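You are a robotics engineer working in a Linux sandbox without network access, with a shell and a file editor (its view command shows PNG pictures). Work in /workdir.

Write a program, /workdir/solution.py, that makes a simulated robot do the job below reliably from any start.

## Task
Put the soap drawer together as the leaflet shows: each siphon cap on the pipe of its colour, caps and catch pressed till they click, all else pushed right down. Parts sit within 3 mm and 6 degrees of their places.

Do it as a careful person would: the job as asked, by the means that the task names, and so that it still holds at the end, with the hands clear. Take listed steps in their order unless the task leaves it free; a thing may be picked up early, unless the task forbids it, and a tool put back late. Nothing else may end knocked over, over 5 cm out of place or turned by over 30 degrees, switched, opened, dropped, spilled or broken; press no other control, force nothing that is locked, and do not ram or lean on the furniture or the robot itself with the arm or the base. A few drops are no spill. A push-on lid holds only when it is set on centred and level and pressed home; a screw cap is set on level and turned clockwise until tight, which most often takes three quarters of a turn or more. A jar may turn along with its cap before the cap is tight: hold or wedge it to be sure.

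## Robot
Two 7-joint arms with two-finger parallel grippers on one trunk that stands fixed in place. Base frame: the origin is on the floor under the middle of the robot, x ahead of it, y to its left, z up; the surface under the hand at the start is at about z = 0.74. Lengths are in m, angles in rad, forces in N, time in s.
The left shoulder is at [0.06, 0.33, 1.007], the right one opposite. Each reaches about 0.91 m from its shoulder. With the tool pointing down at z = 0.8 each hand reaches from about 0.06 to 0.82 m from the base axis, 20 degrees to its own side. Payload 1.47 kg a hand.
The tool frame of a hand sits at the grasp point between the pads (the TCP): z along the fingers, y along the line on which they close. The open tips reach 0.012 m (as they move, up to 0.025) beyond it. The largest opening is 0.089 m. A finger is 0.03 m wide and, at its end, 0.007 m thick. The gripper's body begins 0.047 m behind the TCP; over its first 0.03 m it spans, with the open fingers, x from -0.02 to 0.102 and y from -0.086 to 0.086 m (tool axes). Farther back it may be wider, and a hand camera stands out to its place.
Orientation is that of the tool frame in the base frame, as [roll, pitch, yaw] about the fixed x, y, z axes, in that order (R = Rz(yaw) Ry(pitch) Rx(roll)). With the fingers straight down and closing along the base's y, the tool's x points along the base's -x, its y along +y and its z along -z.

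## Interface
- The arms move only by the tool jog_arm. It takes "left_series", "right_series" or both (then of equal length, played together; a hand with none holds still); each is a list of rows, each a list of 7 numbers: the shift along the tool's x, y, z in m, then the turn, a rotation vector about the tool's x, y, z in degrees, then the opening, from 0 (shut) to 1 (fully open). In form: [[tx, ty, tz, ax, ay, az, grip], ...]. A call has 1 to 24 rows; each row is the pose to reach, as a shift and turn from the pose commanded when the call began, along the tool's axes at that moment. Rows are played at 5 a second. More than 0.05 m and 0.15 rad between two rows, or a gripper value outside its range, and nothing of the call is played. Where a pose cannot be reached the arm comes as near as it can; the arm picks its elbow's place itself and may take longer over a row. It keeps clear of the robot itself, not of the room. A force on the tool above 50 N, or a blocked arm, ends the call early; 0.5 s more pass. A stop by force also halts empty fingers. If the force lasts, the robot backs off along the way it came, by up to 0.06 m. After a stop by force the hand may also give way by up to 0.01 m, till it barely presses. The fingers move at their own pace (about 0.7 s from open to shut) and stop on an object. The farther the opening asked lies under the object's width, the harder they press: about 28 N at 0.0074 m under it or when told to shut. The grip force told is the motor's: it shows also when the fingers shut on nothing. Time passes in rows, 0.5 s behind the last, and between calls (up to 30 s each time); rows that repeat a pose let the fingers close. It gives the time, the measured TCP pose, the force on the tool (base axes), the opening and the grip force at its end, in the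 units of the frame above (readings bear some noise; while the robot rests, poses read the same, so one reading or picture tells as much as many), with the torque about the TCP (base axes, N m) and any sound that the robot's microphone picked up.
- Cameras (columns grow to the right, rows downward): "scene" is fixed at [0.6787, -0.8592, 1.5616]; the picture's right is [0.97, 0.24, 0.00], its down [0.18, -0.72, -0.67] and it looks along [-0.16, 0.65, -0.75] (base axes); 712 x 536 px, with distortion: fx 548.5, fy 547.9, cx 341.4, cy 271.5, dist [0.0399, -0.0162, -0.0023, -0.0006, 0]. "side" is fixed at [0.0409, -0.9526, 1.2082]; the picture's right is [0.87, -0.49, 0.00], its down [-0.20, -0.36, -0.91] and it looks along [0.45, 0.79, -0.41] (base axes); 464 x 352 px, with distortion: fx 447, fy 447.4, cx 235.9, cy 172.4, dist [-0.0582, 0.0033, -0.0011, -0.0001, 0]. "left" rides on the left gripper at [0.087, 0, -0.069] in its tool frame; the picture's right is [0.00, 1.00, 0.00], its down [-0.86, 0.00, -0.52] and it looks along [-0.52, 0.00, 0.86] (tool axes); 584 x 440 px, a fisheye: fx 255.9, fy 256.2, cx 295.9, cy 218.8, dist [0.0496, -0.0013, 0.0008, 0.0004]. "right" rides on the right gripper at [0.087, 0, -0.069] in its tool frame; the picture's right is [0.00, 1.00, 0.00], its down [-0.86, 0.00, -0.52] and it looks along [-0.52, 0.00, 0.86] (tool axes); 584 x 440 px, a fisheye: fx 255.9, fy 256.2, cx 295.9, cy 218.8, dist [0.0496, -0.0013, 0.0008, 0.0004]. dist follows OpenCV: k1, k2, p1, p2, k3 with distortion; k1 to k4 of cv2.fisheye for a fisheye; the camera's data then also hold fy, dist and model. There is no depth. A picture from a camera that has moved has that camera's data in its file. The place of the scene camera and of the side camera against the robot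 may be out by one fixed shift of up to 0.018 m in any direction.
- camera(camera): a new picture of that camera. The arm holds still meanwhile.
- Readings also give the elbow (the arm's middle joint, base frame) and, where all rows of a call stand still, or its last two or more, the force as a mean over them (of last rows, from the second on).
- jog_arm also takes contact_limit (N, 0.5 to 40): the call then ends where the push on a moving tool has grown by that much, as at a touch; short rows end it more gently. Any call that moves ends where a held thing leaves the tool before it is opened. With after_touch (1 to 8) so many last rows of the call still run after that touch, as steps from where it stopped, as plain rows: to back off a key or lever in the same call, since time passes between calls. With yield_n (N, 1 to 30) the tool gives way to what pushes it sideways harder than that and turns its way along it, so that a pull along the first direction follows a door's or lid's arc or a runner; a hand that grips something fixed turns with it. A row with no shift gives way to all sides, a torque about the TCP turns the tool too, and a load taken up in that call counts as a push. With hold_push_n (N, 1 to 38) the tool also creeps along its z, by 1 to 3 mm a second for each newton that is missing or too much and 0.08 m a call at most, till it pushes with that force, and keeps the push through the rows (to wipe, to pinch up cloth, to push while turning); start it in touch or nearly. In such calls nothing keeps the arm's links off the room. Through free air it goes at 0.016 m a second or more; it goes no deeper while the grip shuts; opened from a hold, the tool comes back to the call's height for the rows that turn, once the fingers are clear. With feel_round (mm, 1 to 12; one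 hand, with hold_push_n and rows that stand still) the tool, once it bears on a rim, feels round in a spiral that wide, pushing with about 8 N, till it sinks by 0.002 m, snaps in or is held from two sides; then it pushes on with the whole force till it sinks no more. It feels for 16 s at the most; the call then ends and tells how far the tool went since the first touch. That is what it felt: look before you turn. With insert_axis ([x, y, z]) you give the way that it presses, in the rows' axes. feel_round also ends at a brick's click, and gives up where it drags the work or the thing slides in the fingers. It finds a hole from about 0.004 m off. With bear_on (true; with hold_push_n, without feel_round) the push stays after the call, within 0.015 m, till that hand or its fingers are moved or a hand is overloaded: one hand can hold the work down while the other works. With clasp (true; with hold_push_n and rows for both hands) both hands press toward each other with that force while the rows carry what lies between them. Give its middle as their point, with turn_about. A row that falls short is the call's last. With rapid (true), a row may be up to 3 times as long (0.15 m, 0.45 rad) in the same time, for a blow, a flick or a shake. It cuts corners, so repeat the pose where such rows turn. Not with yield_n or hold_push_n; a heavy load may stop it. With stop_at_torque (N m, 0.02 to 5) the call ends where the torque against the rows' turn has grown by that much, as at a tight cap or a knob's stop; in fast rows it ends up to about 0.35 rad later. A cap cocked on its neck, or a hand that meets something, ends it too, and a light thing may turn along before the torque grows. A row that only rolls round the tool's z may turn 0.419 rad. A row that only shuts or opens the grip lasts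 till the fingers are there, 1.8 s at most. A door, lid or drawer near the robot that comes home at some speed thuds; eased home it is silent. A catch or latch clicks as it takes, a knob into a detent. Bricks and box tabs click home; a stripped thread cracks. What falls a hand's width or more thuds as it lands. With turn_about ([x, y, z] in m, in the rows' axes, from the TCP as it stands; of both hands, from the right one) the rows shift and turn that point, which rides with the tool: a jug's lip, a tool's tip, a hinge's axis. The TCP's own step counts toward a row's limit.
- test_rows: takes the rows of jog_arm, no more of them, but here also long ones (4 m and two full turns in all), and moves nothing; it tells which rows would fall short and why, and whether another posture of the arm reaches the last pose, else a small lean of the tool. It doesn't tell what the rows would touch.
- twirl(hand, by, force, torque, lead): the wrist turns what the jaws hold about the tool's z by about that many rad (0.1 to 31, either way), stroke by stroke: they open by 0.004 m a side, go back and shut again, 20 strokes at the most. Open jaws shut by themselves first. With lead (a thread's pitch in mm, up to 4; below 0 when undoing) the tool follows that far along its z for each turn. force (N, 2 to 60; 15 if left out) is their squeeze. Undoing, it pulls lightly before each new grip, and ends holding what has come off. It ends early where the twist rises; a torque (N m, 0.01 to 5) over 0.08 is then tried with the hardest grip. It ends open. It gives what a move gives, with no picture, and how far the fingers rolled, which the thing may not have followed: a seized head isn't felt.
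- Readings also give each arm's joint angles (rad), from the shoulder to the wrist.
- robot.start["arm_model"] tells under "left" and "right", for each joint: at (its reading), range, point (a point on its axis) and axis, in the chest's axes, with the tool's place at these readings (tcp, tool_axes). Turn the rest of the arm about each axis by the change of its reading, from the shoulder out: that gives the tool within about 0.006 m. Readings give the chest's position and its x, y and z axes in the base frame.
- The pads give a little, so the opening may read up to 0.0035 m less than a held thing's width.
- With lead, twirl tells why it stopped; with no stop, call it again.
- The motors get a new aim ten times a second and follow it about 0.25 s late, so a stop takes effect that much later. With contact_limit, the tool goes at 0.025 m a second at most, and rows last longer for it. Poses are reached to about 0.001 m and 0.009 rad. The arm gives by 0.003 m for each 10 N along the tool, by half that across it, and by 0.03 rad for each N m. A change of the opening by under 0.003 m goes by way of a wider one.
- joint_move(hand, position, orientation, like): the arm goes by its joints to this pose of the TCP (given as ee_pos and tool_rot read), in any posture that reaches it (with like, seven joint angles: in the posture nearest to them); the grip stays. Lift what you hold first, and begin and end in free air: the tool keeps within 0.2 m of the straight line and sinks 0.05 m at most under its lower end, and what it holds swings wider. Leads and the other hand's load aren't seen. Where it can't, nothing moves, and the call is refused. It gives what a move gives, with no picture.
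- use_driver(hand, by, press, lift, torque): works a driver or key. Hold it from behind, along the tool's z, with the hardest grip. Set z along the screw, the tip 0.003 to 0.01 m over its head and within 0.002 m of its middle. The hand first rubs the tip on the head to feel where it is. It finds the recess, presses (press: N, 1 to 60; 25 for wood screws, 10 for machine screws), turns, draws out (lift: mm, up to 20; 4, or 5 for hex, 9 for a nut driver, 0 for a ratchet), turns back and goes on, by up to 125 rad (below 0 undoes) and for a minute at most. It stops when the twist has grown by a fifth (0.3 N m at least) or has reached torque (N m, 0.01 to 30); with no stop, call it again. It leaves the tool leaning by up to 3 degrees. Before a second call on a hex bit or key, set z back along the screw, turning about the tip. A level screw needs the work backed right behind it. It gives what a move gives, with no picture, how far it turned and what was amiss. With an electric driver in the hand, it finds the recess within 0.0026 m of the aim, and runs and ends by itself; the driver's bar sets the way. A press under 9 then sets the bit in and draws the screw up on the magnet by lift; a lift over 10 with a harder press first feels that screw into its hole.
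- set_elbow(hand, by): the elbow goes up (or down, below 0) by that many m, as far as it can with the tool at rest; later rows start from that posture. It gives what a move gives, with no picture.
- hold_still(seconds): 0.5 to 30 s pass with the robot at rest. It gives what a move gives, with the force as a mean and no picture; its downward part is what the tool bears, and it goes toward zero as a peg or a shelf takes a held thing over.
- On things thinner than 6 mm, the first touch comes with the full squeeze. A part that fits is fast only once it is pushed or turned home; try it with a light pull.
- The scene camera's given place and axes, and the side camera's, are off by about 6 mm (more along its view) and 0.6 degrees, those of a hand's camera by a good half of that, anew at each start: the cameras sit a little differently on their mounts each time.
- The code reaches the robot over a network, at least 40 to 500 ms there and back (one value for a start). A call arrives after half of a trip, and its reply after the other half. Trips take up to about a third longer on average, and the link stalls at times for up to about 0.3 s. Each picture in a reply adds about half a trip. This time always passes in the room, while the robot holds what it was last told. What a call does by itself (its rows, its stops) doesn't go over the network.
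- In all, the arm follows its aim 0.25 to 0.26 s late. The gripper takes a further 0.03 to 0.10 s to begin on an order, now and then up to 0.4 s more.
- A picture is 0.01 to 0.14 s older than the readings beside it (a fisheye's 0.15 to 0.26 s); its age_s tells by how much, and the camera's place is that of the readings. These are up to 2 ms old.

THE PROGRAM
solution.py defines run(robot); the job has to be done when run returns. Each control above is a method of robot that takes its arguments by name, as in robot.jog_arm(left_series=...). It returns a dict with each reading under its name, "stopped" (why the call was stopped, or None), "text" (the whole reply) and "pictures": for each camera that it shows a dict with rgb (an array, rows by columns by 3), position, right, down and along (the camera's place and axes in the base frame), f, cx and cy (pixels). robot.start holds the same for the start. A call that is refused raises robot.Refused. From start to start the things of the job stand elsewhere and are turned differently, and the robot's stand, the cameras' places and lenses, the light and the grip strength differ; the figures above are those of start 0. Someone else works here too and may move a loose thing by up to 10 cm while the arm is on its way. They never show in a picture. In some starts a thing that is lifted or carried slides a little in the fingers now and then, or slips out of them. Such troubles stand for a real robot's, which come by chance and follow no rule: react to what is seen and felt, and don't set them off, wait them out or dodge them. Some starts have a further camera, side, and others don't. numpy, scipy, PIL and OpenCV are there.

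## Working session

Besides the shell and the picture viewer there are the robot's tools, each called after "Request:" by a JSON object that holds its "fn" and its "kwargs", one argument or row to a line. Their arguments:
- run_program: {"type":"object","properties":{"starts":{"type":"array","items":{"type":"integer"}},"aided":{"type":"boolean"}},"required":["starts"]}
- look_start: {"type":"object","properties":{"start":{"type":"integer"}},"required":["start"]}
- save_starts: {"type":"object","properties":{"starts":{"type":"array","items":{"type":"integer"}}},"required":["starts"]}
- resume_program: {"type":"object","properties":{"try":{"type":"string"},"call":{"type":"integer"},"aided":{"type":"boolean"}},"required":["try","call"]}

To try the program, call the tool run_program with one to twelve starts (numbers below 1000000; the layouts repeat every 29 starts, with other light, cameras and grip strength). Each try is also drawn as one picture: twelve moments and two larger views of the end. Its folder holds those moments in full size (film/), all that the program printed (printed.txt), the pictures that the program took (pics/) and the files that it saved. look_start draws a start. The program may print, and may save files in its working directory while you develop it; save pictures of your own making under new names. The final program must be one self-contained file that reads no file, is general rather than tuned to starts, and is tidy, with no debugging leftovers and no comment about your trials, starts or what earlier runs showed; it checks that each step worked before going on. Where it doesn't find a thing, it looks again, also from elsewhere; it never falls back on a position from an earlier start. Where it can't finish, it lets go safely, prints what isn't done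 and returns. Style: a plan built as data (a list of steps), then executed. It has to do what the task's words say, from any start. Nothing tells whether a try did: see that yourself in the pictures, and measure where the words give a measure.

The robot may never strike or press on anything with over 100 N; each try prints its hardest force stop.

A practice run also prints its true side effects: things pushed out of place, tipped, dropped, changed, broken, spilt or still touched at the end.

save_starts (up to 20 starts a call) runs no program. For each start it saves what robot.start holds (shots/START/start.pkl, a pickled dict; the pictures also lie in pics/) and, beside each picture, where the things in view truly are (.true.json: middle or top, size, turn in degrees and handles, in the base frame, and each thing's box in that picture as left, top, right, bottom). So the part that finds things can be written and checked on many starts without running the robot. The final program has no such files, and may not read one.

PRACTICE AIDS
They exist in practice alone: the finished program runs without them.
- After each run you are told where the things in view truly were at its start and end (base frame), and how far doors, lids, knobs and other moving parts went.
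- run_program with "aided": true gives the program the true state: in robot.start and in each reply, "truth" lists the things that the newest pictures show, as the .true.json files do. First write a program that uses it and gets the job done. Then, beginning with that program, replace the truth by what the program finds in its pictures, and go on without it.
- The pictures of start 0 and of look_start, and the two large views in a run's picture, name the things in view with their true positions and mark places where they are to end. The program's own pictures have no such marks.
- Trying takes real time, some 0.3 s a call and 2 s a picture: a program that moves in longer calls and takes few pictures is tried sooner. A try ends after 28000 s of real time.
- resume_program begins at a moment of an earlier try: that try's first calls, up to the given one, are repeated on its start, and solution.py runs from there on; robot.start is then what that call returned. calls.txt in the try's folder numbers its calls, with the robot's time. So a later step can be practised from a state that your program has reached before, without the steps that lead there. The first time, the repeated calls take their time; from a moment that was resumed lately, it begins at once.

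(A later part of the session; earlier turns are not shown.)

View /workdir/v/a.png

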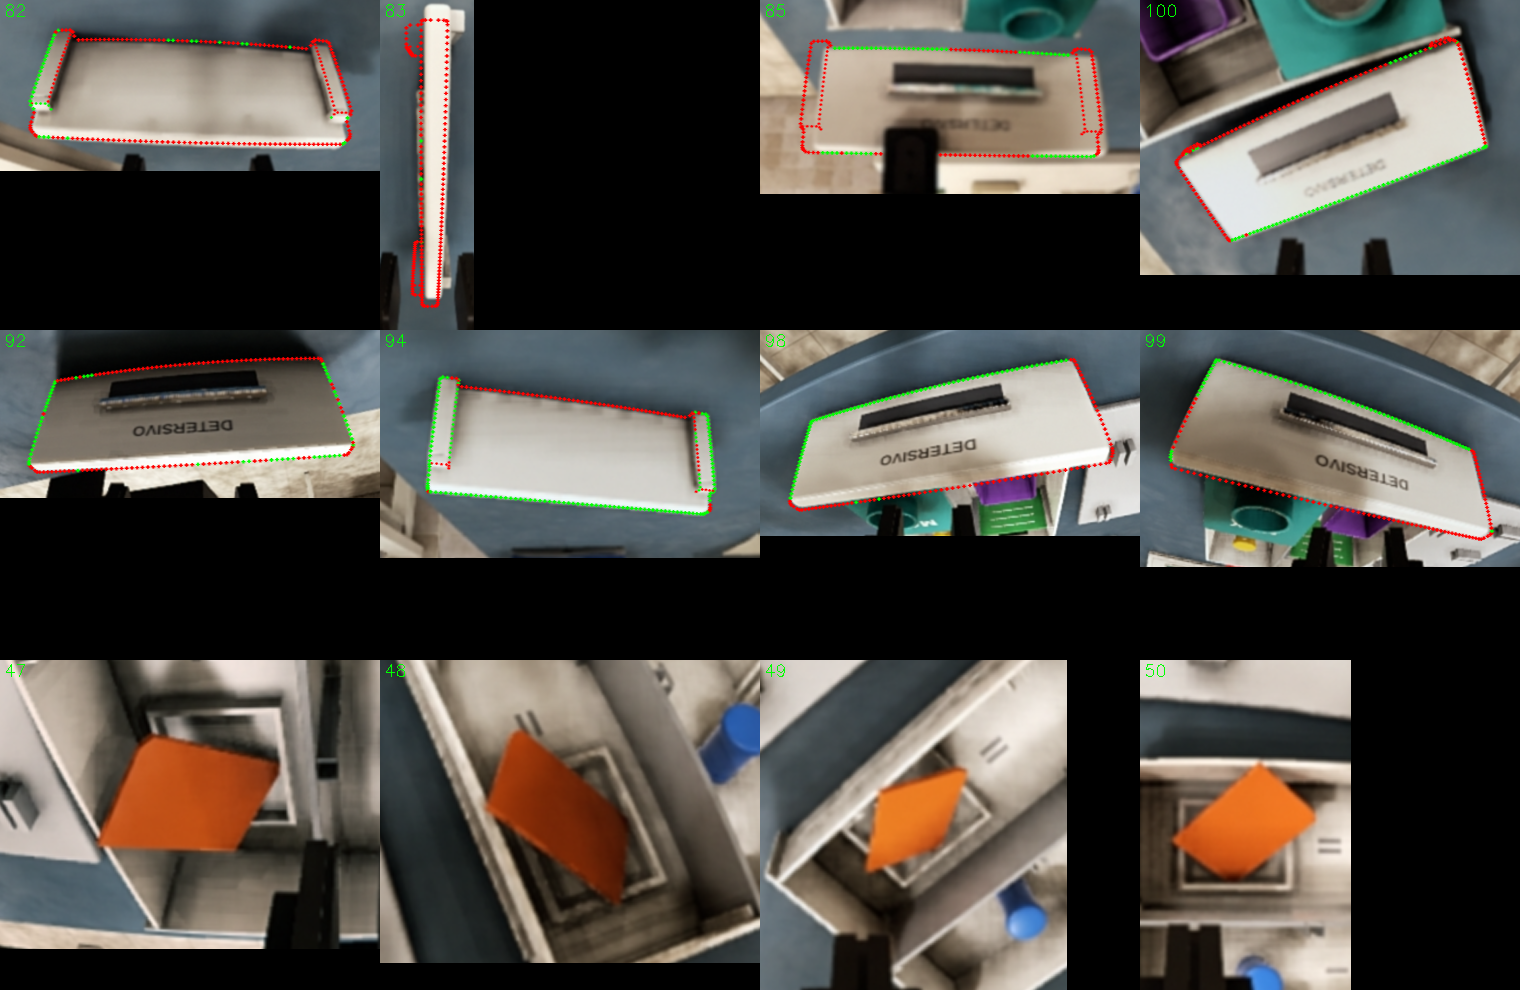

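```bash
cd /workdir; wc -l src/*; cat src/00_head* src/10_geom* src/20_forms*
```

```text
   15 src/00_head.py
  225 src/10_geom.py
  113 src/20_forms.py
  238 src/30_fit.py
  163 src/40_find.py
  197 src/50_arm.py
  181 src/60_cell.py
  189 src/70_look.py
  213 src/80_grasp.py
  175 src/90_act.py
  138 src/95_plan.py
 1847 total
"""Puts the soap drawer together as its leaflet shows, with two arms and their hand cameras.

Every thing on the table is known by its form. Its place is found by fitting that form to the
hand cameras' pictures; grasps, viewpoints and paths are then chosen by reach and clearance.
"""

import contextlib
import functools
import itertools
from dataclasses import dataclass

import cv2
import numpy as np
from scipy.ndimage import map_coordinates, maximum_filter1d, minimum_filter1d
from scipy.spatial.transform import Rotation

# ---------------------------------------------------------------- geometry

X, Y, Z = np.eye(3)


def unit(v):
    v = np.asarray(v, float)
    return v / (np.linalg.norm(v, axis=-1, keepdims=True) + 1e-12)


def turn(rotvec):
    return cv2.Rodrigues(np.asarray(rotvec, float))[0]


def turn_of(matrix):
    return Rotation.from_matrix(matrix).as_rotvec()


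def pose(position=(0, 0, 0), rotation=None):
    frame = np.eye(4)
    frame[:3, 3] = position
    if rotation is not None:
        frame[:3, :3] = rotation
    return frame


def inverse(frame):
    back = frame[:3, :3].T
    return pose(-back @ frame[:3, 3], back)


def carry(frame, points):
    return np.asarray(points) @ frame[:3, :3].T + frame[:3, 3]


def shifted(frame, shift):
    return pose(frame[:3, 3] + shift, frame[:3, :3])


def twist(six):
    return pose(six[:3], turn(six[3:]))


def twist_of(frame):
    return np.r_[frame[:3, 3], turn_of(frame[:3, :3])]


def gap(a, b):
    """Distance and angle between two frames."""
    cosine = (np.trace(a[:3, :3].T @ b[:3, :3]) - 1) / 2
    return np.linalg.norm(a[:3, 3] - b[:3, 3]), np.arccos(np.clip(cosine, -1, 1))


def between(a, b, share):
    swing = turn_of(a[:3, :3].T @ b[:3, :3])
    return pose(a[:3, 3] + share * (b[:3, 3] - a[:3, 3]), a[:3, :3] @ turn(share * swing))


def wrapped(angle):
    return (angle + np.pi) % (2 * np.pi) - np.pi


def swing_between(one, other):
    """The shortest turn that takes one direction to another."""
    axis = np.cross(one, other)
    return unit(axis + 1e-9 * np.cross(one, X + 0.1 * Y)) * np.arctan2(np.linalg.norm(axis), one @ other)


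def roll_between(a, b):
    """The turn about z that is left once a's z has swung onto b's."""
    left = (turn(swing_between(a[:3, 2], b[:3, 2])) @ a[:3, :3]).T @ b[:3, :3]
    return np.arctan2(left[1, 0], left[0, 0])


def standing(x, y, z, heading):
    return pose((x, y, z), turn(heading * Z))


class Boxes:
    """A set of oriented boxes, for clearance and lines of sight."""

    def __init__(self, middle, axes, half):
        self.middle, self.axes, self.half = middle, axes, half

    @staticmethod
    def spanning(spans):
        spans = np.asarray(spans, float).reshape(-1, 3, 2)
        return Boxes(spans.mean(2), np.tile(np.eye(3), (len(spans), 1, 1)),
                     np.abs(spans[:, :, 1] - spans[:, :, 0]) / 2)

    @staticmethod
    def joined(sets):
        sets = list(sets) or [Boxes.spanning([])]
        return Boxes(*(np.concatenate([getattr(s, key) for s in sets])
                       for key in ("middle", "axes", "half")))

    def at(self, frame):
        return Boxes(carry(frame, self.middle), frame[:3, :3] @ self.axes, self.half)

    def grown(self, by):
        return Boxes(self.middle, self.axes, self.half + by)

    def lowest(self):
        return (self.middle[:, 2] - (np.abs(self.axes[:, 2]) * self.half).sum(1)).min()

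    def clearance(self, other, far=0.03):
        """Least gap to the other set by separating axes, at most `far`; below 0 they overlap."""
        apart = other.middle[None] - self.middle[:, None]
        mine = np.einsum("aij,aj->ai", np.abs(self.axes), self.half)
        theirs = np.einsum("aij,aj->ai", np.abs(other.axes), other.half)
        a, b = np.nonzero((np.abs(apart) < mine[:, None] + theirs[None] + far).all(2))
        if not len(a):
            return far
        u, v = self.axes[a].transpose(0, 2, 1), other.axes[b].transpose(0, 2, 1)
        crossed = np.cross(u[:, :, None], v[:, None]).reshape(-1, 9, 3)
        lines = unit(np.concatenate([u, v, crossed + 1e-7 * u[:, :1]], 1))
        reach = np.abs(lines @ apart[a, b][:, :, None])
        reach -= np.abs(lines @ self.axes[a]) @ self.half[a][:, :, None]
        reach -= np.abs(lines @ other.axes[b]) @ other.half[b][:, :, None]
        return min(far, reach.max(1).min())

    def hide(self, eye, points):
        """Which points lie behind a box as seen from the eye."""
        start = np.einsum("bi,bij->jb", eye - self.middle, self.axes).astype(np.float32)[..., None]
        way = (self.axes.transpose(2, 0, 1) @ (points - eye).T).astype(np.float32) + np.float32(1e-12)
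        middle, spread = -start / way, self.half.T.astype(np.float32)[..., None] / np.abs(way)
        enter, leave = (middle - spread).max(0), (middle + spread).min(0)
        return ((enter < leave) & (enter > 0) & (enter < 1)).any(0)


class Prism:
    """A convex outline drawn out along one axis (given in mm)."""

    def __init__(self, outline, axis, low, high, colour=None, drawn=True):
        flat = np.asarray(outline, float) / 1000
        if cv2.contourArea((flat * 1000).astype(np.float32), True) < 0:
            flat = flat[::-1]
        along = np.eye(3)[axis]
        ring = flat @ np.roll(np.eye(3), -axis - 1, 0)[:2]
        low, high = sorted((low / 1000, high / 1000))
        sides = unit(np.cross(np.roll(ring, -1, 0) - ring, along))
        self.colour, self.drawn = colour, drawn
        self.corners = np.concatenate([ring + low * along, ring + high * along])
        self.normals = np.concatenate([sides, [-along, along]])
        self.offsets = np.r_[(sides * ring).sum(1), -low, high]
        self.edges = []
        for k, (here, ahead) in enumerate(zip(ring, np.roll(ring, -1, 0))):
            self.edges += [(here + low * along, ahead + low * along, sides[k], -along),
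                           (here + high * along, ahead + high * along, sides[k], along),
                           (here + low * along, here + high * along, sides[k], sides[k - 1])]

    def holds(self, points):
        return (points @ self.normals.T < self.offsets).all(1)

    def hides(self, eye, points):
        room = self.offsets - self.normals @ eye
        closing = (points - eye) @ self.normals.T
        closing[np.abs(closing) < 1e-12] = 1e-12
        crossing = room / closing
        enter = np.where(closing < 0, crossing, 0).max(1)
        return enter < np.where(closing > 0, crossing, 1).min(1).clip(max=1)


def block(x, y, z, **more):
    return Prism([(x[0], y[0]), (x[1], y[0]), (x[1], y[1]), (x[0], y[1])], 2, *z, **more)


def rounded(x, y, radius, steps=3):
    """The outline of a rectangle with round corners."""
    centres = [(x[1] - radius, y[1] - radius), (x[0] + radius, y[1] - radius),
               (x[0] + radius, y[0] + radius), (x[1] - radius, y[0] + radius)]
    return [(cx + radius * np.cos(a), cy + radius * np.sin(a))
            for k, (cx, cy) in enumerate(centres)
            for a in (k + np.arange(steps + 1) / steps) * np.pi / 2]


def drum(centre, radius, z, **more):
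    angles = np.arange(24) * np.pi / 12
    return Prism(np.add(centre, radius * np.c_[np.cos(angles), np.sin(angles)]), 2, *z, **more)


def plate(length, height, chamfer):
    """The outline of an upright plate whose lower corners are cut off."""
    return [(-length / 2, height), (-length / 2, chamfer), (chamfer - length / 2, 0),
            (length / 2 - chamfer, 0), (length / 2, chamfer), (length / 2, height)]


class Shape:
    """A thing's form: its prisms, points along its outer edges, and boxes round the prisms."""

    def __init__(self, colour, prisms, spacing=3.0):
        self.colour, self.prisms = colour, prisms
        self.corners = np.concatenate([p.corners for p in prisms])
        self.boxes = Boxes.spanning([np.c_[p.corners.min(0), p.corners.max(0)] for p in prisms])
        self.middle = (self.corners.min(0) + self.corners.max(0)) / 2
        rows, colours = [], []
        for prism in (p for p in prisms if p.drawn):
            for start, end, one, other in prism.edges:
                count = max(1, round(np.linalg.norm(end - start) * 1000 / spacing))
                for share in (np.arange(count) + 0.5) / count:
                    rows.append((start + share * (end - start), unit(end - start), one, other))
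                    colours.append(prism.colour or colour)
        points, tangents, ones, others = np.array(rows).transpose(1, 0, 2)
        free = np.ones(len(points), bool)
        outward, sideways = unit(ones + others), unit(ones - others)
        for step in (outward, sideways, -sideways):
            for prism in prisms:
                free &= ~prism.holds(points + 2e-4 * step + 2e-5 * outward)
        self.points, self.tangents = points[free], tangents[free]
        self.ones, self.others, self.outward = ones[free], others[free], outward[free]
        self.colours = np.array(colours)[free]
        self.sharp = (self.ones * self.others).sum(1) < 0.5

    def edges_from(self, eye):
        """The edge points in sight from the eye, and which of them lie on an outline."""
        sight = eye - self.points
        one, other = (self.ones * sight).sum(1) > 0, (self.others * sight).sum(1) > 0
        outline = one != other
        seen = np.nonzero(outline | (one & other & self.sharp))[0]
        probes = self.points[seen] + 4e-4 * self.outward[seen]
        hidden = np.zeros(len(seen), bool)
        for prism in self.prisms:
            hidden |= prism.hides(eye, probes)
        return seen[~hidden], outline[seen[~hidden]]

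# ---------------------------------------------------------------- the things (sizes in mm)

TABLE = 0.74
TABLE_TINT = np.array([0.86, 1.0, 1.07])
WORK_AREA = ((0.2, 1.06), (-0.72, 0.66))
HUES = {"red": (359, 10, 0.55), "orange": (21, 11, 0.5), "yellow": (48, 14, 0.5), "green": (112, 30, 0.24),
        "teal": (170, 12, 0.3), "blue": (221, 13, 0.42), "purple": (277, 25, 0.4)}


def span(half, middle=0.0):
    return middle - half, middle + half


def collar(x, y, z, wall):
    """Four walls round the opening x by y."""
    wide, long = (x[0] - wall[0], x[1] + wall[0]), (y[0] - wall[1], y[1] + wall[1])
    return [block((wide[0], x[0]), long, z), block((x[1], wide[1]), long, z),
            block(wide, (long[0], y[0]), z), block(wide, (y[1], long[1]), z)]


@dataclass(frozen=True)
class Pinch:
    """Two faces that the pads can take: their axis and distance, points midway between them, and how far
    past such a point the finger tips may go. With no width it is a spot to press with the shut fingers."""
    axis: int
    width: float
    points: tuple
    depths: tuple = (0,)


@dataclass(eq=False)
class Kind:
    """A thing's form, its pinches, how many turns about its upright look alike, and whether it stands."""
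    name: str
    shape: Shape
    pinches: tuple = ()
    fold: int = 1
    stands: bool = True

    def alike(self, frame):
        return [frame @ standing(0, 0, 0, 2 * np.pi * k / self.fold) for k in range(self.fold)]


def press_spots(*points):
    return Pinch(0, 0, points), Pinch(1, 0, points)


def cap(colour):
    return Kind(f"{colour} cap", Shape(colour, [drum((0, 0), 10, (0, 27.7)), drum((0, 0), 12, (27.7, 31.6))], 2),
                (Pinch(0, 24, ((0, 0, 29.6),), (12, 8)), Pinch(0, 20, ((0, 0, 8),), (6,)),
                 Pinch(0, 0, ((0, 0, 31.6),))), fold=12)


def short_plate(name, colour, length, height):
    top, aside = height - 9, length / 2 - 10
    return Kind(name, Shape(colour, [Prism(plate(length, height, 4), 0, -1.5, 1.5)], 2),
                (Pinch(0, 3, ((0, 0, top), (0, 8, top), (0, aside, top), (0, aside, 9)), (8, 4)),
                 Pinch(2, height, ((0, 0, height / 2), (0, aside - 4, height / 2)), (6, 0.5)),
                 Pinch(1, length, ((0, 0, 12),), (6, 0.5)), *press_spots((0, 0, height))), fold=2, stands=False)


SHELL = Kind("shell", Shape("white", [
    *collar(span(75.1), span(102.1), (0, 52), (2.8, 2.8)), block(span(83.8), (-104.9, -102.1), (0, 52)),
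    *collar(span(8.5, 41), (110, 117.3), (14, 40), (6.3, 3.7)), block(span(14.8, 41), (105, 107), (14, 40)),
    *collar(span(23.5, -36), span(30.5, -40), (3, 11), (3, 3)),
    block((78, 82.1), (-85, 105), (27, 31)), block((-82.1, -78), (-85, 105), (27, 31)),
    drum((41, -28), 10.5, (3, 12), colour="blue"), drum((41, -28), 5.7, (3, 31.4)),
    drum((41, 60), 10.5, (3, 12), colour="yellow"), drum((41, 60), 5.7, (3, 31.4)),
    block(span(77.5), span(104.5), (0, 3), drawn=False),
    block(span(6, 5), (96, 102), (3, 51), drawn=False), block(span(6, 5), (-102, -96), (3, 51), drawn=False),
    block((69, 75), span(6), (3, 51), drawn=False), block((-75, -69), span(6, 45.3), (3, 51), drawn=False)]),
    (Pinch(0, 3, tuple((x, y, 45) for y in (20, -25, -60, 75) for x in (-76.5, 76.5)), (8,)),
     Pinch(1, 3, tuple((x, y, 45) for x in (-20, -40, 35) for y in (-103.5, 103.5)), (8,))))
RACK = Kind("rack", Shape("white", [
    block(span(85), span(125), (0, 8)), *collar(span(8.6, -34), span(3.6, 80), (8, 24), (5.4, 5.9)),
    *(block(span(2.5, x), span(12, y), (8, 24)) for x in (50.5, 60.5) for y in (-72, 72)),
    *(block(span(20, -34), span(2.5, y), (8, 24)) for y in (-90, -80, -10, 0))]))
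BLUE_CAP, YELLOW_CAP = cap("blue"), cap("yellow")
DIVIDER = Kind("long grey divider", Shape("white", [
    Prism(plate(202, 48, 4), 0, -1.5, 1.5),
    *(block((1.5, 7.5), span(1.5, y), (0, 47)) for y in (-3.5, 3.5)),
    *(block((-7.5, -1.5), span(1.5, y), (0, 47)) for y in (41.8, 48.8))], 2),
    (Pinch(0, 3, tuple((0, y, 39) for y in (22.6, -24, -45, 70)), (9, 5)),
     Pinch(2, 48, tuple((0, y, 24) for y in sorted(range(-75, 76, 15), key=abs)), (7, 4, 2)),
     Pinch(1, 10, tuple((x, y, z) for z in (24, 12, 36) for x, y in ((4.5, 0), (-4.5, 45.3))), (2.5,)),
     *press_spots((0, 22, 48), (0, -22, 48))), stands=False)
ORANGE = short_plate("orange divider", "orange", 67.7, 47.8)
GREEN = short_plate("green gate", "green", 77.7, 43.8)
SIEVE = Kind("black sieve", Shape("black", [
    block(span(38), span(21.5), (7.8, 11)), block(span(15.2), span(2.3), (11, 40)),
    block((34.5, 38), span(21.5), (0, 8)), block((-38, -34.5), span(21.5), (0, 8))], 2),
    (Pinch(1, 4.6, ((0, 0, 32),), (11, 6)), Pinch(0, 30.4, ((0, 0, 30),), (11,)),
     Pinch(1, 43, ((0, 0, 9.5), (24, 0, 9.5)), (6,)), Pinch(0, 76, ((0, 0, 6),), (4,)), *press_spots((0, 0, 40))), fold=2)
CUP = Kind("purple cup", Shape("purple", [Prism(rounded(span(22.7), span(29.6), 3.6), 2, 0.5, 35.7)], 2),
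           (Pinch(1, 60, ((0, 0, 29), (0, 0, 18), (0, 0, 7)), (10,)),
            Pinch(0, 46, ((0, 0, 29), (0, 0, 18), (0, 0, 7)), (10,)),
            *press_spots((20, 0, 35.7), (0, 27, 35.7))), fold=2)
COVER = Kind("teal cover", Shape("teal", [
    Prism(rounded(span(37.1), span(51.1), 3.4), 2, 12, 14.9), drum((0, -18), 18, (14.9, 29)),
    block((30, 32.7), span(45.2), (0, 12)), block((-32.7, -30), span(45.2), (0, 12))], 2),
    (Pinch(0, 36, ((0, -18, 24),), (7, 4)), Pinch(1, 36, ((0, -18, 24),), (7, 4)),
     Pinch(0, 74, ((0, 0, 13.5), (0, 30, 13.5)), (7,)), *press_spots((0, -3, 29))))
CATCH = Kind("red catch", Shape("red", [
    block(span(14), span(7), (16, 27.6)), block(span(8.1), span(2.7), (0, 16))], 1.5),
    (Pinch(0, 28, ((0, 0, 22), (0, 9.5, 22), (0, -9.5, 22), (0, 13, 22), (0, -13, 22)), (4, 1)),
     Pinch(1, 14.5, ((0, 0, 22), (8, 0, 22)), (5, 2)), Pinch(1, 5.5, ((0, 0, 5),), (5,)),
     *press_spots((0, 3, 27.6), (0, 11, 27.6))), fold=2)
PANEL = Kind("white front panel", Shape("white", [
    Prism(rounded(span(6), (0, 68), 2.5), 0, -90.6, 90.6), block(span(47), (-10.5, -6), (30, 34), drawn=False),
    block((79.3, 90.5), (6, 13.5), (0, 56.5)), block((-90.5, -79.3), (6, 13.5), (0, 56.5))]),
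    (Pinch(1, 12, tuple((x, 0, 61) for x in (0, -25, 25)), (7, 5)),
     Pinch(2, 68, tuple((x, 0, 34) for x in (0, -30, 30, -60, 60)), (6, 3)), *press_spots((0, 0, 68))))
```

```bash
cd /workdir; cat src/30_fit* src/40_find*
```

```text
# ---------------------------------------------------------------- fitting forms to pictures

def ramp(value, low, high):
    return np.clip((value - low) / (high - low), 0, 1)


def likeness(colour, rgb):
    """How much each pixel (float, 0 to 1) looks like the named colour, from 0 to 1."""
    hsv = cv2.cvtColor(rgb.reshape(-1, 1, 3), cv2.COLOR_RGB2HSV).reshape(rgb.shape)
    hue, saturation, value = hsv[..., 0], hsv[..., 1], hsv[..., 2]

    def near(middle, width):
        return ramp(width - np.abs((hue - middle + 180) % 360 - 180), -4, 4)

    if colour in HUES:
        middle, width, least = HUES[colour]
        return near(middle, width) * ramp(saturation, least - 0.08, least + 0.08) * ramp(value, 0.03, 0.07)
    bluish = ramp((rgb[..., 2] - rgb[..., 0]) / (value + 0.03), -0.02, 0.08)
    if colour == "table":
        return bluish * near(200, 35) * (1 - ramp(saturation, 0.5, 0.62))
    if colour == "black":
        return (1 - bluish) * (1 - ramp(value, 0.3, 0.42)) * (1 - ramp(saturation * value, 0.1, 0.16))
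    return (1 - bluish) * ramp(value, 0.16, 0.3) * (1 - ramp(saturation, 0.42, 0.56))


def plane_grid(area, height, pitch):
    """Points a pitch apart on a level plane, x by y."""
    x, y = np.meshgrid(*(np.arange(low, high, pitch) for low, high in area), indexing="ij")
    return np.dstack([x, y, np.full_like(x, height)]).astype(np.float32)


def camera_frame(picture):
    axes = np.c_[picture["right"], picture["down"], picture["along"]]
    return pose(picture["position"], Rotation.from_matrix(axes).as_matrix())


class Lens:
    """How a hand camera really sits, as a twist from its given place, how well that is known, and its cast."""

    def __init__(self):
        self.twist, self.cast = np.zeros(6), np.ones(3)
        self.weight = np.diag(1 / np.array([0.0025, 0.0025, 0.005, 0.005, 0.005, 0.005]) ** 2)


class View:
    """One fisheye picture with the place of its camera and whatever of the robot blocks it."""

    def __init__(self, picture, lens, blockers):
        self.rgb = cv2.GaussianBlur(picture["rgb"].astype(np.float32) / 255, (0, 0), 0.6)
        self.given = camera_frame(picture)
        self.focal = float(picture["f"]), float(picture["fy"])
        self.centre = float(picture["cx"]), float(picture["cy"])
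        self.bend = [float(k) for k in picture["dist"][3::-1]] + [1.0]
        self.lens, self.blockers = lens, blockers
        self.balance()
        self.tint = functools.lru_cache(None)(lambda colour: likeness(colour, self.rgb).astype(np.float32))

    def balance(self):
        """Takes out the picture's colour cast, going by the table top."""
        pixels, shown = self.cover(plane_grid(WORK_AREA, TABLE, 0.008))
        colours = self.sample(pixels)[shown]
        blueness = (colours[:, 2] - colours[:, 0]) / (colours.max(1) + 0.05)
        table = (blueness > 0.03) & (blueness < 0.5) & (colours[:, 1] > 0.15) & (colours[:, 1] < 0.7)
        if table.sum() > 300:
            colour = np.median(colours[table], 0)
            self.lens.cast = np.clip(np.log(colour[1] * TABLE_TINT) / np.log(colour), 0.88, 1.12)
        self.rgb = self.rgb ** self.lens.cast.astype(np.float32)

    @property
    def frame(self):
        return self.given @ twist(self.lens.twist)

    def image_of(self, local):
        x, y, z = np.moveaxis(local, -1, 0)
        side = np.sqrt(x * x + y * y) + 1e-12
        angle = np.arctan2(side, z)
        scale = functools.reduce(lambda total, k: total * angle * angle + k, self.bend) * angle / side
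        return np.stack([x * scale * self.focal[0] + self.centre[0], y * scale * self.focal[1] + self.centre[1]], -1)

    def pixels(self, points):
        return self.image_of(carry(inverse(self.frame), points))

    def shows(self, pixels):
        """Which pixels lie in the picture and in the lens's circle."""
        rows, columns = self.rgb.shape[:2]
        right, down = pixels[..., 0] - columns / 2, pixels[..., 1] - rows / 2
        return (np.abs(down) < rows / 2 - 5) & (right * right + down * down < (columns / 2) ** 2)

    def cover(self, grid, *blockers):
        """The pixels that show a fine grid, and which of its points are in the picture and not hidden."""
        coarse = grid[2::4, 2::4]
        hidden = Boxes.joined([self.blockers, *blockers]).hide(self.frame[:3, 3], coarse.reshape(-1, 3))
        hidden = cv2.resize(hidden.reshape(coarse.shape[:2]).astype(np.float32), grid.shape[1::-1])
        pixels = self.image_of(cv2.transform(grid, inverse(self.frame)[:3]))
        return pixels, self.shows(pixels) & (hidden < 0.4)

    def sample(self, pixels, image=None):
        pixels = pixels.astype(np.float32)
        return cv2.remap(self.rgb if image is None else image, pixels[..., 0], pixels[..., 1],
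                         cv2.INTER_LINEAR, borderMode=cv2.BORDER_REPLICATE)


@dataclass
class Edges:
    """Edge points of a form and where a picture shows them."""
    view: View
    points: np.ndarray
    normals: np.ndarray
    found: np.ndarray
    trust: np.ndarray
    length: np.ndarray
    outline: np.ndarray
    index: np.ndarray


def find_edges(view, shape, frame, blockers, reach):
    """Looks up to `reach` pixels across each edge in sight for the step in colour that belongs to it."""
    eye = view.frame[:3, 3]
    index, outline = shape.edges_from(carry(inverse(frame), eye))
    points = carry(frame, shape.points[index])
    here = view.pixels(points)
    keep = view.shows(here) & ~Boxes.joined([view.blockers, blockers]).hide(eye, points)
    index, outline, points, here = index[keep], outline[keep], points[keep], here[keep]
    if len(index) < 3:
        return None
    along = view.pixels(points + 1e-4 * shape.tangents[index] @ frame[:3, :3].T) - here
    length = np.linalg.norm(along, axis=1) * 1e4 * np.linalg.norm(points - eye, axis=1) / view.focal[0]
    along = unit(along)
    normals = along[:, ::-1] * [1, -1]
    outward = view.pixels(points + 1e-4 * shape.outward[index] @ frame[:3, :3].T) - here
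    normals *= np.where((normals * outward).sum(1) < 0, -1, 1)[:, None]
    steps = np.arange(-np.ceil(2 * reach) - 5, np.ceil(2 * reach) + 6) / 2
    line = here[:, None] + steps[:, None] * normals[:, None]
    strips = [view.sample(line + side * along[:, None]) for side in (-1.0, 0.0, 1.0)]
    profile = sum(strips) / 3
    change = np.linalg.norm(profile[:, 2:] - profile[:, :-2], axis=2)[:, 2:-2]
    own = np.zeros(profile.shape[:2])
    for colour in set(shape.colours[index]):
        rows = shape.colours[index] == colour
        own[rows] = likeness(colour, profile[rows])
    inner = maximum_filter1d(own, 4, origin=1)[:, :-6]
    outer = minimum_filter1d(own, 4, origin=-2)[:, 6:]
    level = profile.max(2)
    strength = np.minimum(change / (0.25 + (level[:, :-6] + level[:, 6:]) / 2), 0.5)
    crosswise = np.linalg.norm(strips[0] - strips[2], axis=2)[:, 3:-3] / 2
    fitting = np.where(outline[:, None], inner * (1 - 0.75 * outer), 0.25 * inner * outer)
    merit = np.sqrt(strength) * fitting * ramp(change - crosswise, 0, 0.02) * ramp(strength, 0.012, 0.04)
    peak = (change[:, 1:-1] >= change[:, :-2]) & (change[:, 1:-1] > change[:, 2:])
    offsets = steps[4:-4]
    best = (merit[:, 1:-1] * peak * np.exp(-(offsets / reach) ** 2)).argmax(1)
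    rows = np.arange(len(best))
    light = profile[rows[:, None], best[:, None] + np.arange(9)] ** 2.2
    rise = light[:, -1] - light[:, 0]
    passed = ((light - light[:, :1]) * rise[:, None]).sum(2) / ((rise * rise).sum(1)[:, None] + 1e-9)
    offset = offsets[best] + np.clip(2.25 - passed.clip(0, 1).sum(1) / 2, -1, 1)
    trust = np.minimum(merit[rows, best + 1] * peak[rows, best] / 0.4, 1)
    return Edges(view, shape.points[index], normals, here + offset[:, None] * normals, trust,
                 ramp(length, 0.15, 0.5), outline, index)


def misfit(edges, frame):
    """The edges' errors in pixels, and their slopes by a twist of the thing and of the camera."""
    view = edges.view
    to_camera = inverse(view.frame) @ frame
    local = carry(to_camera, edges.points)
    here = view.image_of(local)
    slope = np.stack([((view.image_of(local + 1e-5 * axis) - here) * edges.normals).sum(1)
                      for axis in np.eye(3)], 1) / 1e-5
    own = slope @ to_camera[:3, :3]
    return (((here - edges.found) * edges.normals).sum(1),
            np.c_[own, np.cross(edges.points, own)], -np.c_[slope, np.cross(local, slope)])


@dataclass
class Fit:
    """A form being fitted. `weight` ties its frame to `prior`, as a twist in its own axes."""
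    shape: Shape
    frame: np.ndarray
    weight: np.ndarray
    blockers: Boxes
    prior: np.ndarray = None
    score: float = 0.0
    support: float = 0.0
    known: np.ndarray = None


def leeway(frame, axes, shift, swing):
    """The weight for a frame that may shift along and swing about the given axes by so much."""
    own = frame[:3, :3].T @ axes
    weight = np.zeros((6, 6))
    weight[:3, :3] = own @ np.diag(1 / np.square(shift)) @ own.T
    weight[3:, 3:] = own @ np.diag(1 / np.square(swing)) @ own.T
    return weight


def adjust(fits, views, reaches=(8, 5, 3, 2, 1.5), calibrate=False):
    """Moves the forms, and if asked the cameras, till the forms' edges lie on those in the pictures."""
    lenses = list(dict.fromkeys(view.lens for view in views)) if calibrate else []
    former = [lens.twist.copy() for lens in lenses]
    spans = [np.arange(6 * k, 6 * k + 6) for k in range(len(fits) + len(lenses))]
    for fit in fits:
        fit.prior = fit.frame.copy() if fit.prior is None else fit.prior
    for reach in reaches:
        sets = [(k, edges) for k, fit in enumerate(fits) for view in views
                if (edges := find_edges(view, fit.shape, fit.frame, fit.blockers, reach))]
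        for width in (reach / 2, reach / 3, reach / 4):
            weight, pull = np.zeros((6 * len(spans),) * 2), np.zeros(6 * len(spans))
            priors = [(fit.weight, twist_of(inverse(fit.prior) @ fit.frame)) for fit in fits]
            priors += [(lens.weight, lens.twist - old) for lens, old in zip(lenses, former)]
            for span, (tie, off) in zip(spans, priors):
                weight[np.ix_(span, span)] += tie
                pull[span] += tie @ off
            for k, edges in sets:
                error, slopes, camera = misfit(edges, fits[k].frame)
                span = spans[k]
                if calibrate:
                    slopes = np.c_[slopes, camera]
                    span = np.r_[span, spans[len(fits) + lenses.index(edges.view.lens)]]
                share = edges.trust * edges.length / (1 + (error / width) ** 2) ** 2
                weight[np.ix_(span, span)] += slopes.T @ (slopes * share[:, None])
                pull[span] += slopes.T @ (error * share)
            step = -np.linalg.solve(weight, pull)
            for fit, span in zip(fits, spans):
                fit.frame = fit.frame @ twist(step[span])
            for lens, span in zip(lenses, spans[len(fits):]):
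                lens.twist = lens.twist + step[span]
    spread = np.linalg.inv(weight)
    for lens, span in zip(lenses, spans[len(fits):]):
        lens.weight = np.linalg.inv(spread[np.ix_(span, span)])
    for k, fit in enumerate(fits):
        hits, count = 0.0, 8.0
        for edges in (edges for j, edges in sets if j == k):
            worth = np.where(edges.outline, 1.0, 0.3) * edges.length
            hits += worth @ (ramp(edges.trust, 0.07, 0.3) * np.exp(-(misfit(edges, fit.frame)[0] / 0.9) ** 2))
            count += worth.sum()
        fit.score, fit.support, fit.known = hits / count, hits, spread[np.ix_(spans[k], spans[k])]
    return sets

# ---------------------------------------------------------------- finding things

BEARINGS = np.arange(16, dtype=np.float32) * np.pi / 8


def edge_maps(views, colour, grid, blockers):
    """For each outward bearing, how clearly the views show an edge of that colour at the grid's points."""
    total = np.zeros((len(BEARINGS), *grid.shape[:2]), np.float32)
    seen, sum_up = np.full(grid.shape[:2], 0.4, np.float32), np.ones((1, 3))
    for view in views:
        pixels, shown = view.cover(grid, blockers)
        seen += shown
        rgb, own = view.sample(pixels), view.sample(pixels, view.tint(colour))
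        by_x, by_y = cv2.Sobel(rgb, -1, 0, 1), cv2.Sobel(rgb, -1, 1, 0)
        xx, yy, xy = (cv2.transform(product, sum_up) for product in (by_x * by_x, by_y * by_y, by_x * by_y))
        strength = ramp(np.sqrt(xx + yy) / (1 + 1.4 * cv2.transform(rgb, sum_up)), 0.03, 0.15)
        at = np.nonzero(shown & (strength > 0.05) & (cv2.dilate(own, None) > 0.1))
        bearing = np.arctan2(2 * xy[at], xx[at] - yy[at]) / 2
        across = 1.2 * np.array([np.cos(bearing), np.sin(bearing)])
        ahead, behind = (map_coordinates(own, at + side * across, order=1) for side in (1, -1))
        facing = np.cos(bearing - BEARINGS[:, None])
        merit = np.where(facing > 0, behind * (1 - 0.5 * ahead), ahead * (1 - 0.5 * behind))
        total[:, at[0], at[1]] += strength[at] * merit * np.exp(8 * (facing * facing - 1))
    return np.stack([cv2.GaussianBlur(layer, (0, 0), 0.7) for layer in total / seen])


def level_outline(shape, frame, count=90):
    """Points on the level edges that outline a form from above, and their outward bearings."""
    middle = carry(frame, shape.middle)
    eyes = [middle + 0.3 * Z + 0.2 * turn(k * np.pi / 3 * Z) @ X for k in range(6)]
    index = np.concatenate([seen[outline] for seen, outline in
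                            (shape.edges_from(carry(inverse(frame), eye)) for eye in eyes)])
    index = np.sort(index[np.abs(shape.tangents[index] @ frame[2, :3]) < 0.3])
    index = index[np.linspace(0, len(index) - 1, min(count, len(index))).astype(int)]
    across = np.cross(shape.tangents[index] @ frame[:3, :3].T, Z)
    across *= np.sign((across * (shape.outward[index] @ frame[:3, :3].T)).sum(1))[:, None]
    return carry(frame, shape.points[index]), np.arctan2(across[:, 1], across[:, 0])


def rests_of(kind):
    """The ways in which a thing may rest, upright first, each with its middle over the origin."""
    frames, ups = [], []
    for rotation in (turn(np.pi / 2 * axis) for axis in (0 * Y, Y, -Y, X, -X, 2 * Y)):
        if all(rotation[2] @ up < 0.9 for up in ups):
            ups += [same[2, :3] for same in kind.alike(pose(rotation=rotation))]
            foot = TABLE - (kind.shape.corners @ rotation[2]).min()
            frames.append(pose(np.r_[-(rotation @ kind.shape.middle)[:2], foot], rotation))
    return frames


def sweep(kind, rests, views, spots, blockers, count):
    """The likeliest frames of a thing that rests in one of these ways with its middle near one of the spots."""
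    shape, pitch, maps, found = kind.shape, 0.003, {}, []
    rim = int(np.linalg.norm(shape.corners - shape.middle, axis=1).max() / pitch) + 2
    low, high = spots.min(0)[:2], spots.max(0)[:2]
    grid = plane_grid(np.c_[low - rim * pitch, high + (rim + 1) * pitch], TABLE, pitch)
    rows, columns = np.array(grid.shape[:2]) - 2 * rim
    allowed = np.zeros((rows, columns), np.uint8)
    allowed[tuple(((spots[:, :2] - low) / pitch).astype(int).T)] = 1
    allowed = cv2.dilate(allowed, None)
    for rest in rests:
        points, bearings = level_outline(shape, rest)
        heights = np.rint((points[:, 2] - TABLE) / 0.006).astype(int)
        for height in set(heights) - set(maps):
            maps[height] = edge_maps(views, shape.colour, grid + np.float32(0.006 * height * Z), blockers)
        radius = np.linalg.norm(points[:, :2], axis=1).max()
        headings = np.arange(0, 2 * np.pi / (kind.fold if rest[2, 2] > 0.9 else 1), min(0.3, 2 * pitch / radius))
        merits = np.zeros((len(headings), rows, columns), np.float32)
        sides = np.rint(bearings * 2 / np.pi + 0.01).astype(int) % 4
        for merit, heading in zip(merits, headings):
            cells = rim + np.rint((points @ turn(heading * Z).T)[:, :2] / pitch).astype(int)
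            layers = np.rint((bearings + heading) * 8 / np.pi).astype(int) % 16
            sums = np.zeros((4, rows, columns), np.float32)
            for side, height, layer, (row, column) in zip(sides, heights, layers, cells):
                sums[side] += maps[height][layer, row:row + rows, column:column + columns]
            merit += allowed * np.sqrt(sums).sum(0) ** 2 / len(points)
        near, peaks = max(4, int(0.25 * radius / pitch)), []
        for _ in range(4 * count):
            k, row, column = np.unravel_index(merits.argmax(), merits.shape)
            frame = standing(*grid[row + rim, column + rim, :2], 0, headings[k]) @ rest
            if merits[k, row, column] > 0.03 and shape.boxes.at(frame).clearance(blockers, 0.0) > -0.009:
                peaks.append((merits[k, row, column], frame))
            alike = np.abs(wrapped(headings - headings[k])) < 0.5
            merits[alike, max(0, row - near):row + near + 1, max(0, column - near):column + near + 1] = 0
        found += peaks[:count]
    return [frame for merit, frame in found if merit > 0.4 * max(merit for merit, _ in found)]


def best_views(views, point, count):
    """The nearest views that show the point."""
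    def rank(view):
        shown = view.shows(view.pixels(point)) and not view.blockers.hide(view.frame[:3, 3], point[None])[0]
        return np.linalg.norm(view.frame[:3, 3] - point) + (not shown)
    return sorted(views, key=rank)[:count]


def stands_firmly(kind, frame):
    return kind.stands and frame[2, 2] > 0.995 and abs(frame[2, 3] - TABLE) < 0.002


def settled(kind, frame, blockers):
    """A fit that starts from the frame; a thing that does not stand firmly is free to lean."""
    firm = stands_firmly(kind, frame)
    if firm:
        frame = standing(*frame[:2, 3], TABLE, np.arctan2(frame[1, 0], frame[0, 0]))
    rise, lean = (0.0002, 0.001) if firm else (0.003, 0.06)
    return Fit(kind.shape, frame, leeway(frame, np.eye(3), (0.02, 0.02, rise), (lean, lean, 0.5)), blockers)


def identify(kind, rests, views, floors, blockers, count=3):
    """Fits of a thing that rests on one of the floors, each a set of level spots; the best comes first."""
    fits = [settled(kind, frame, blockers) for spots in floors if len(spots) for frame in sweep(
        kind, [shifted(rest, Z * (spots[0, 2] - TABLE)) for rest in rests], views, spots, blockers, count)]
    for fit in fits:
        adjust([fit], best_views(views, carry(fit.frame, kind.shape.middle), 4), (6, 4, 2.5, 1.5))
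        astray = np.linalg.norm((np.concatenate(floors) - carry(fit.frame, kind.shape.middle))[:, :2], axis=1).min()
        sunk = -kind.shape.boxes.at(fit.frame).clearance(blockers, 0.0)
        fit.score *= 1 - 0.5 * max(ramp(sunk, 0.005, 0.009), ramp(astray, 0.004, 0.008))
    return sorted(fits, key=lambda fit: -fit.score)


def opened(mask, size):
    return cv2.morphologyEx(mask, cv2.MORPH_OPEN, np.ones((size, size), np.uint8))


class Ground:
    """The table top on a grid of 5 mm: how far it extends, and what stands along its back."""

    def __init__(self, views):
        self.grid = plane_grid(WORK_AREA, TABLE, 0.005)
        covers = [view.cover(self.grid) for view in views]
        votes = sum(shown * (view.sample(pixels, view.tint("table")) - 0.3)
                    for view, (pixels, shown) in zip(views, covers))
        bare = (votes > 0.2).astype(np.uint8)
        _, labels, stats, _ = cv2.connectedComponentsWithStats(opened(bare, 5))
        largest = (labels == 1 + stats[1:, cv2.CC_STAT_AREA].argmax()).astype(np.uint8)
        corners = cv2.boxPoints(cv2.minAreaRect(cv2.findNonZero(largest)))
        top = cv2.fillConvexPoly(np.zeros_like(largest), np.rint(corners).astype(np.int32), 1)
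        _, labels = cv2.connectedComponents(opened(top * (1 - bare) * (self.grid[..., 0] > 0.72), 8))
        behind = np.cumsum(np.isin(labels, labels[top.any(1)][-10:]) & (labels > 0), 0) > 0
        self.inland = cv2.distanceTransform(top * ~behind, cv2.DIST_L2, 5) * 0.005
        (_, back), (first, _) = WORK_AREA
        strips = [(first + 0.005 * k, 0.005 * behind[:, k:k + 6].sum(0).max()) for k in range(0, len(behind[0]), 6)]
        self.back_row = Boxes.spanning([[(back - max(depth, 0.06), back + 0.2), (y - 0.005, y + 0.03),
                                         (TABLE - 0.01, TABLE + 0.27)] for y, depth in strips])

    def margin(self, points):
        """How far the points lie from the table's edges and from its back row."""
        cells = np.rint((points[..., :2] - self.grid[0, 0, :2]) / 0.005).astype(int)
        return self.inland[tuple(np.moveaxis(cells.clip(0, np.array(self.inland.shape) - 1), -1, 0))]

    def floors(self, at, point, within):
        """Spots near a point where a thing may lie: on the table, on the rack and in the shell."""
        spots = self.grid[self.inland > 0.012]
        spots = spots[np.linalg.norm((spots - point)[:, :2], axis=1) < within]
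        floors = []
        for kind, half, level in ((RACK, (0.085, 0.125), 0.008), (SHELL, (0.075, 0.102), 0.003)):
            if kind in at:
                over = (np.abs(carry(inverse(at[kind]), spots)[:, :2]) < half).all(1)
                floors.append(spots[over] + level * Z)
                spots = spots[~over]
        return [spots] + floors
```

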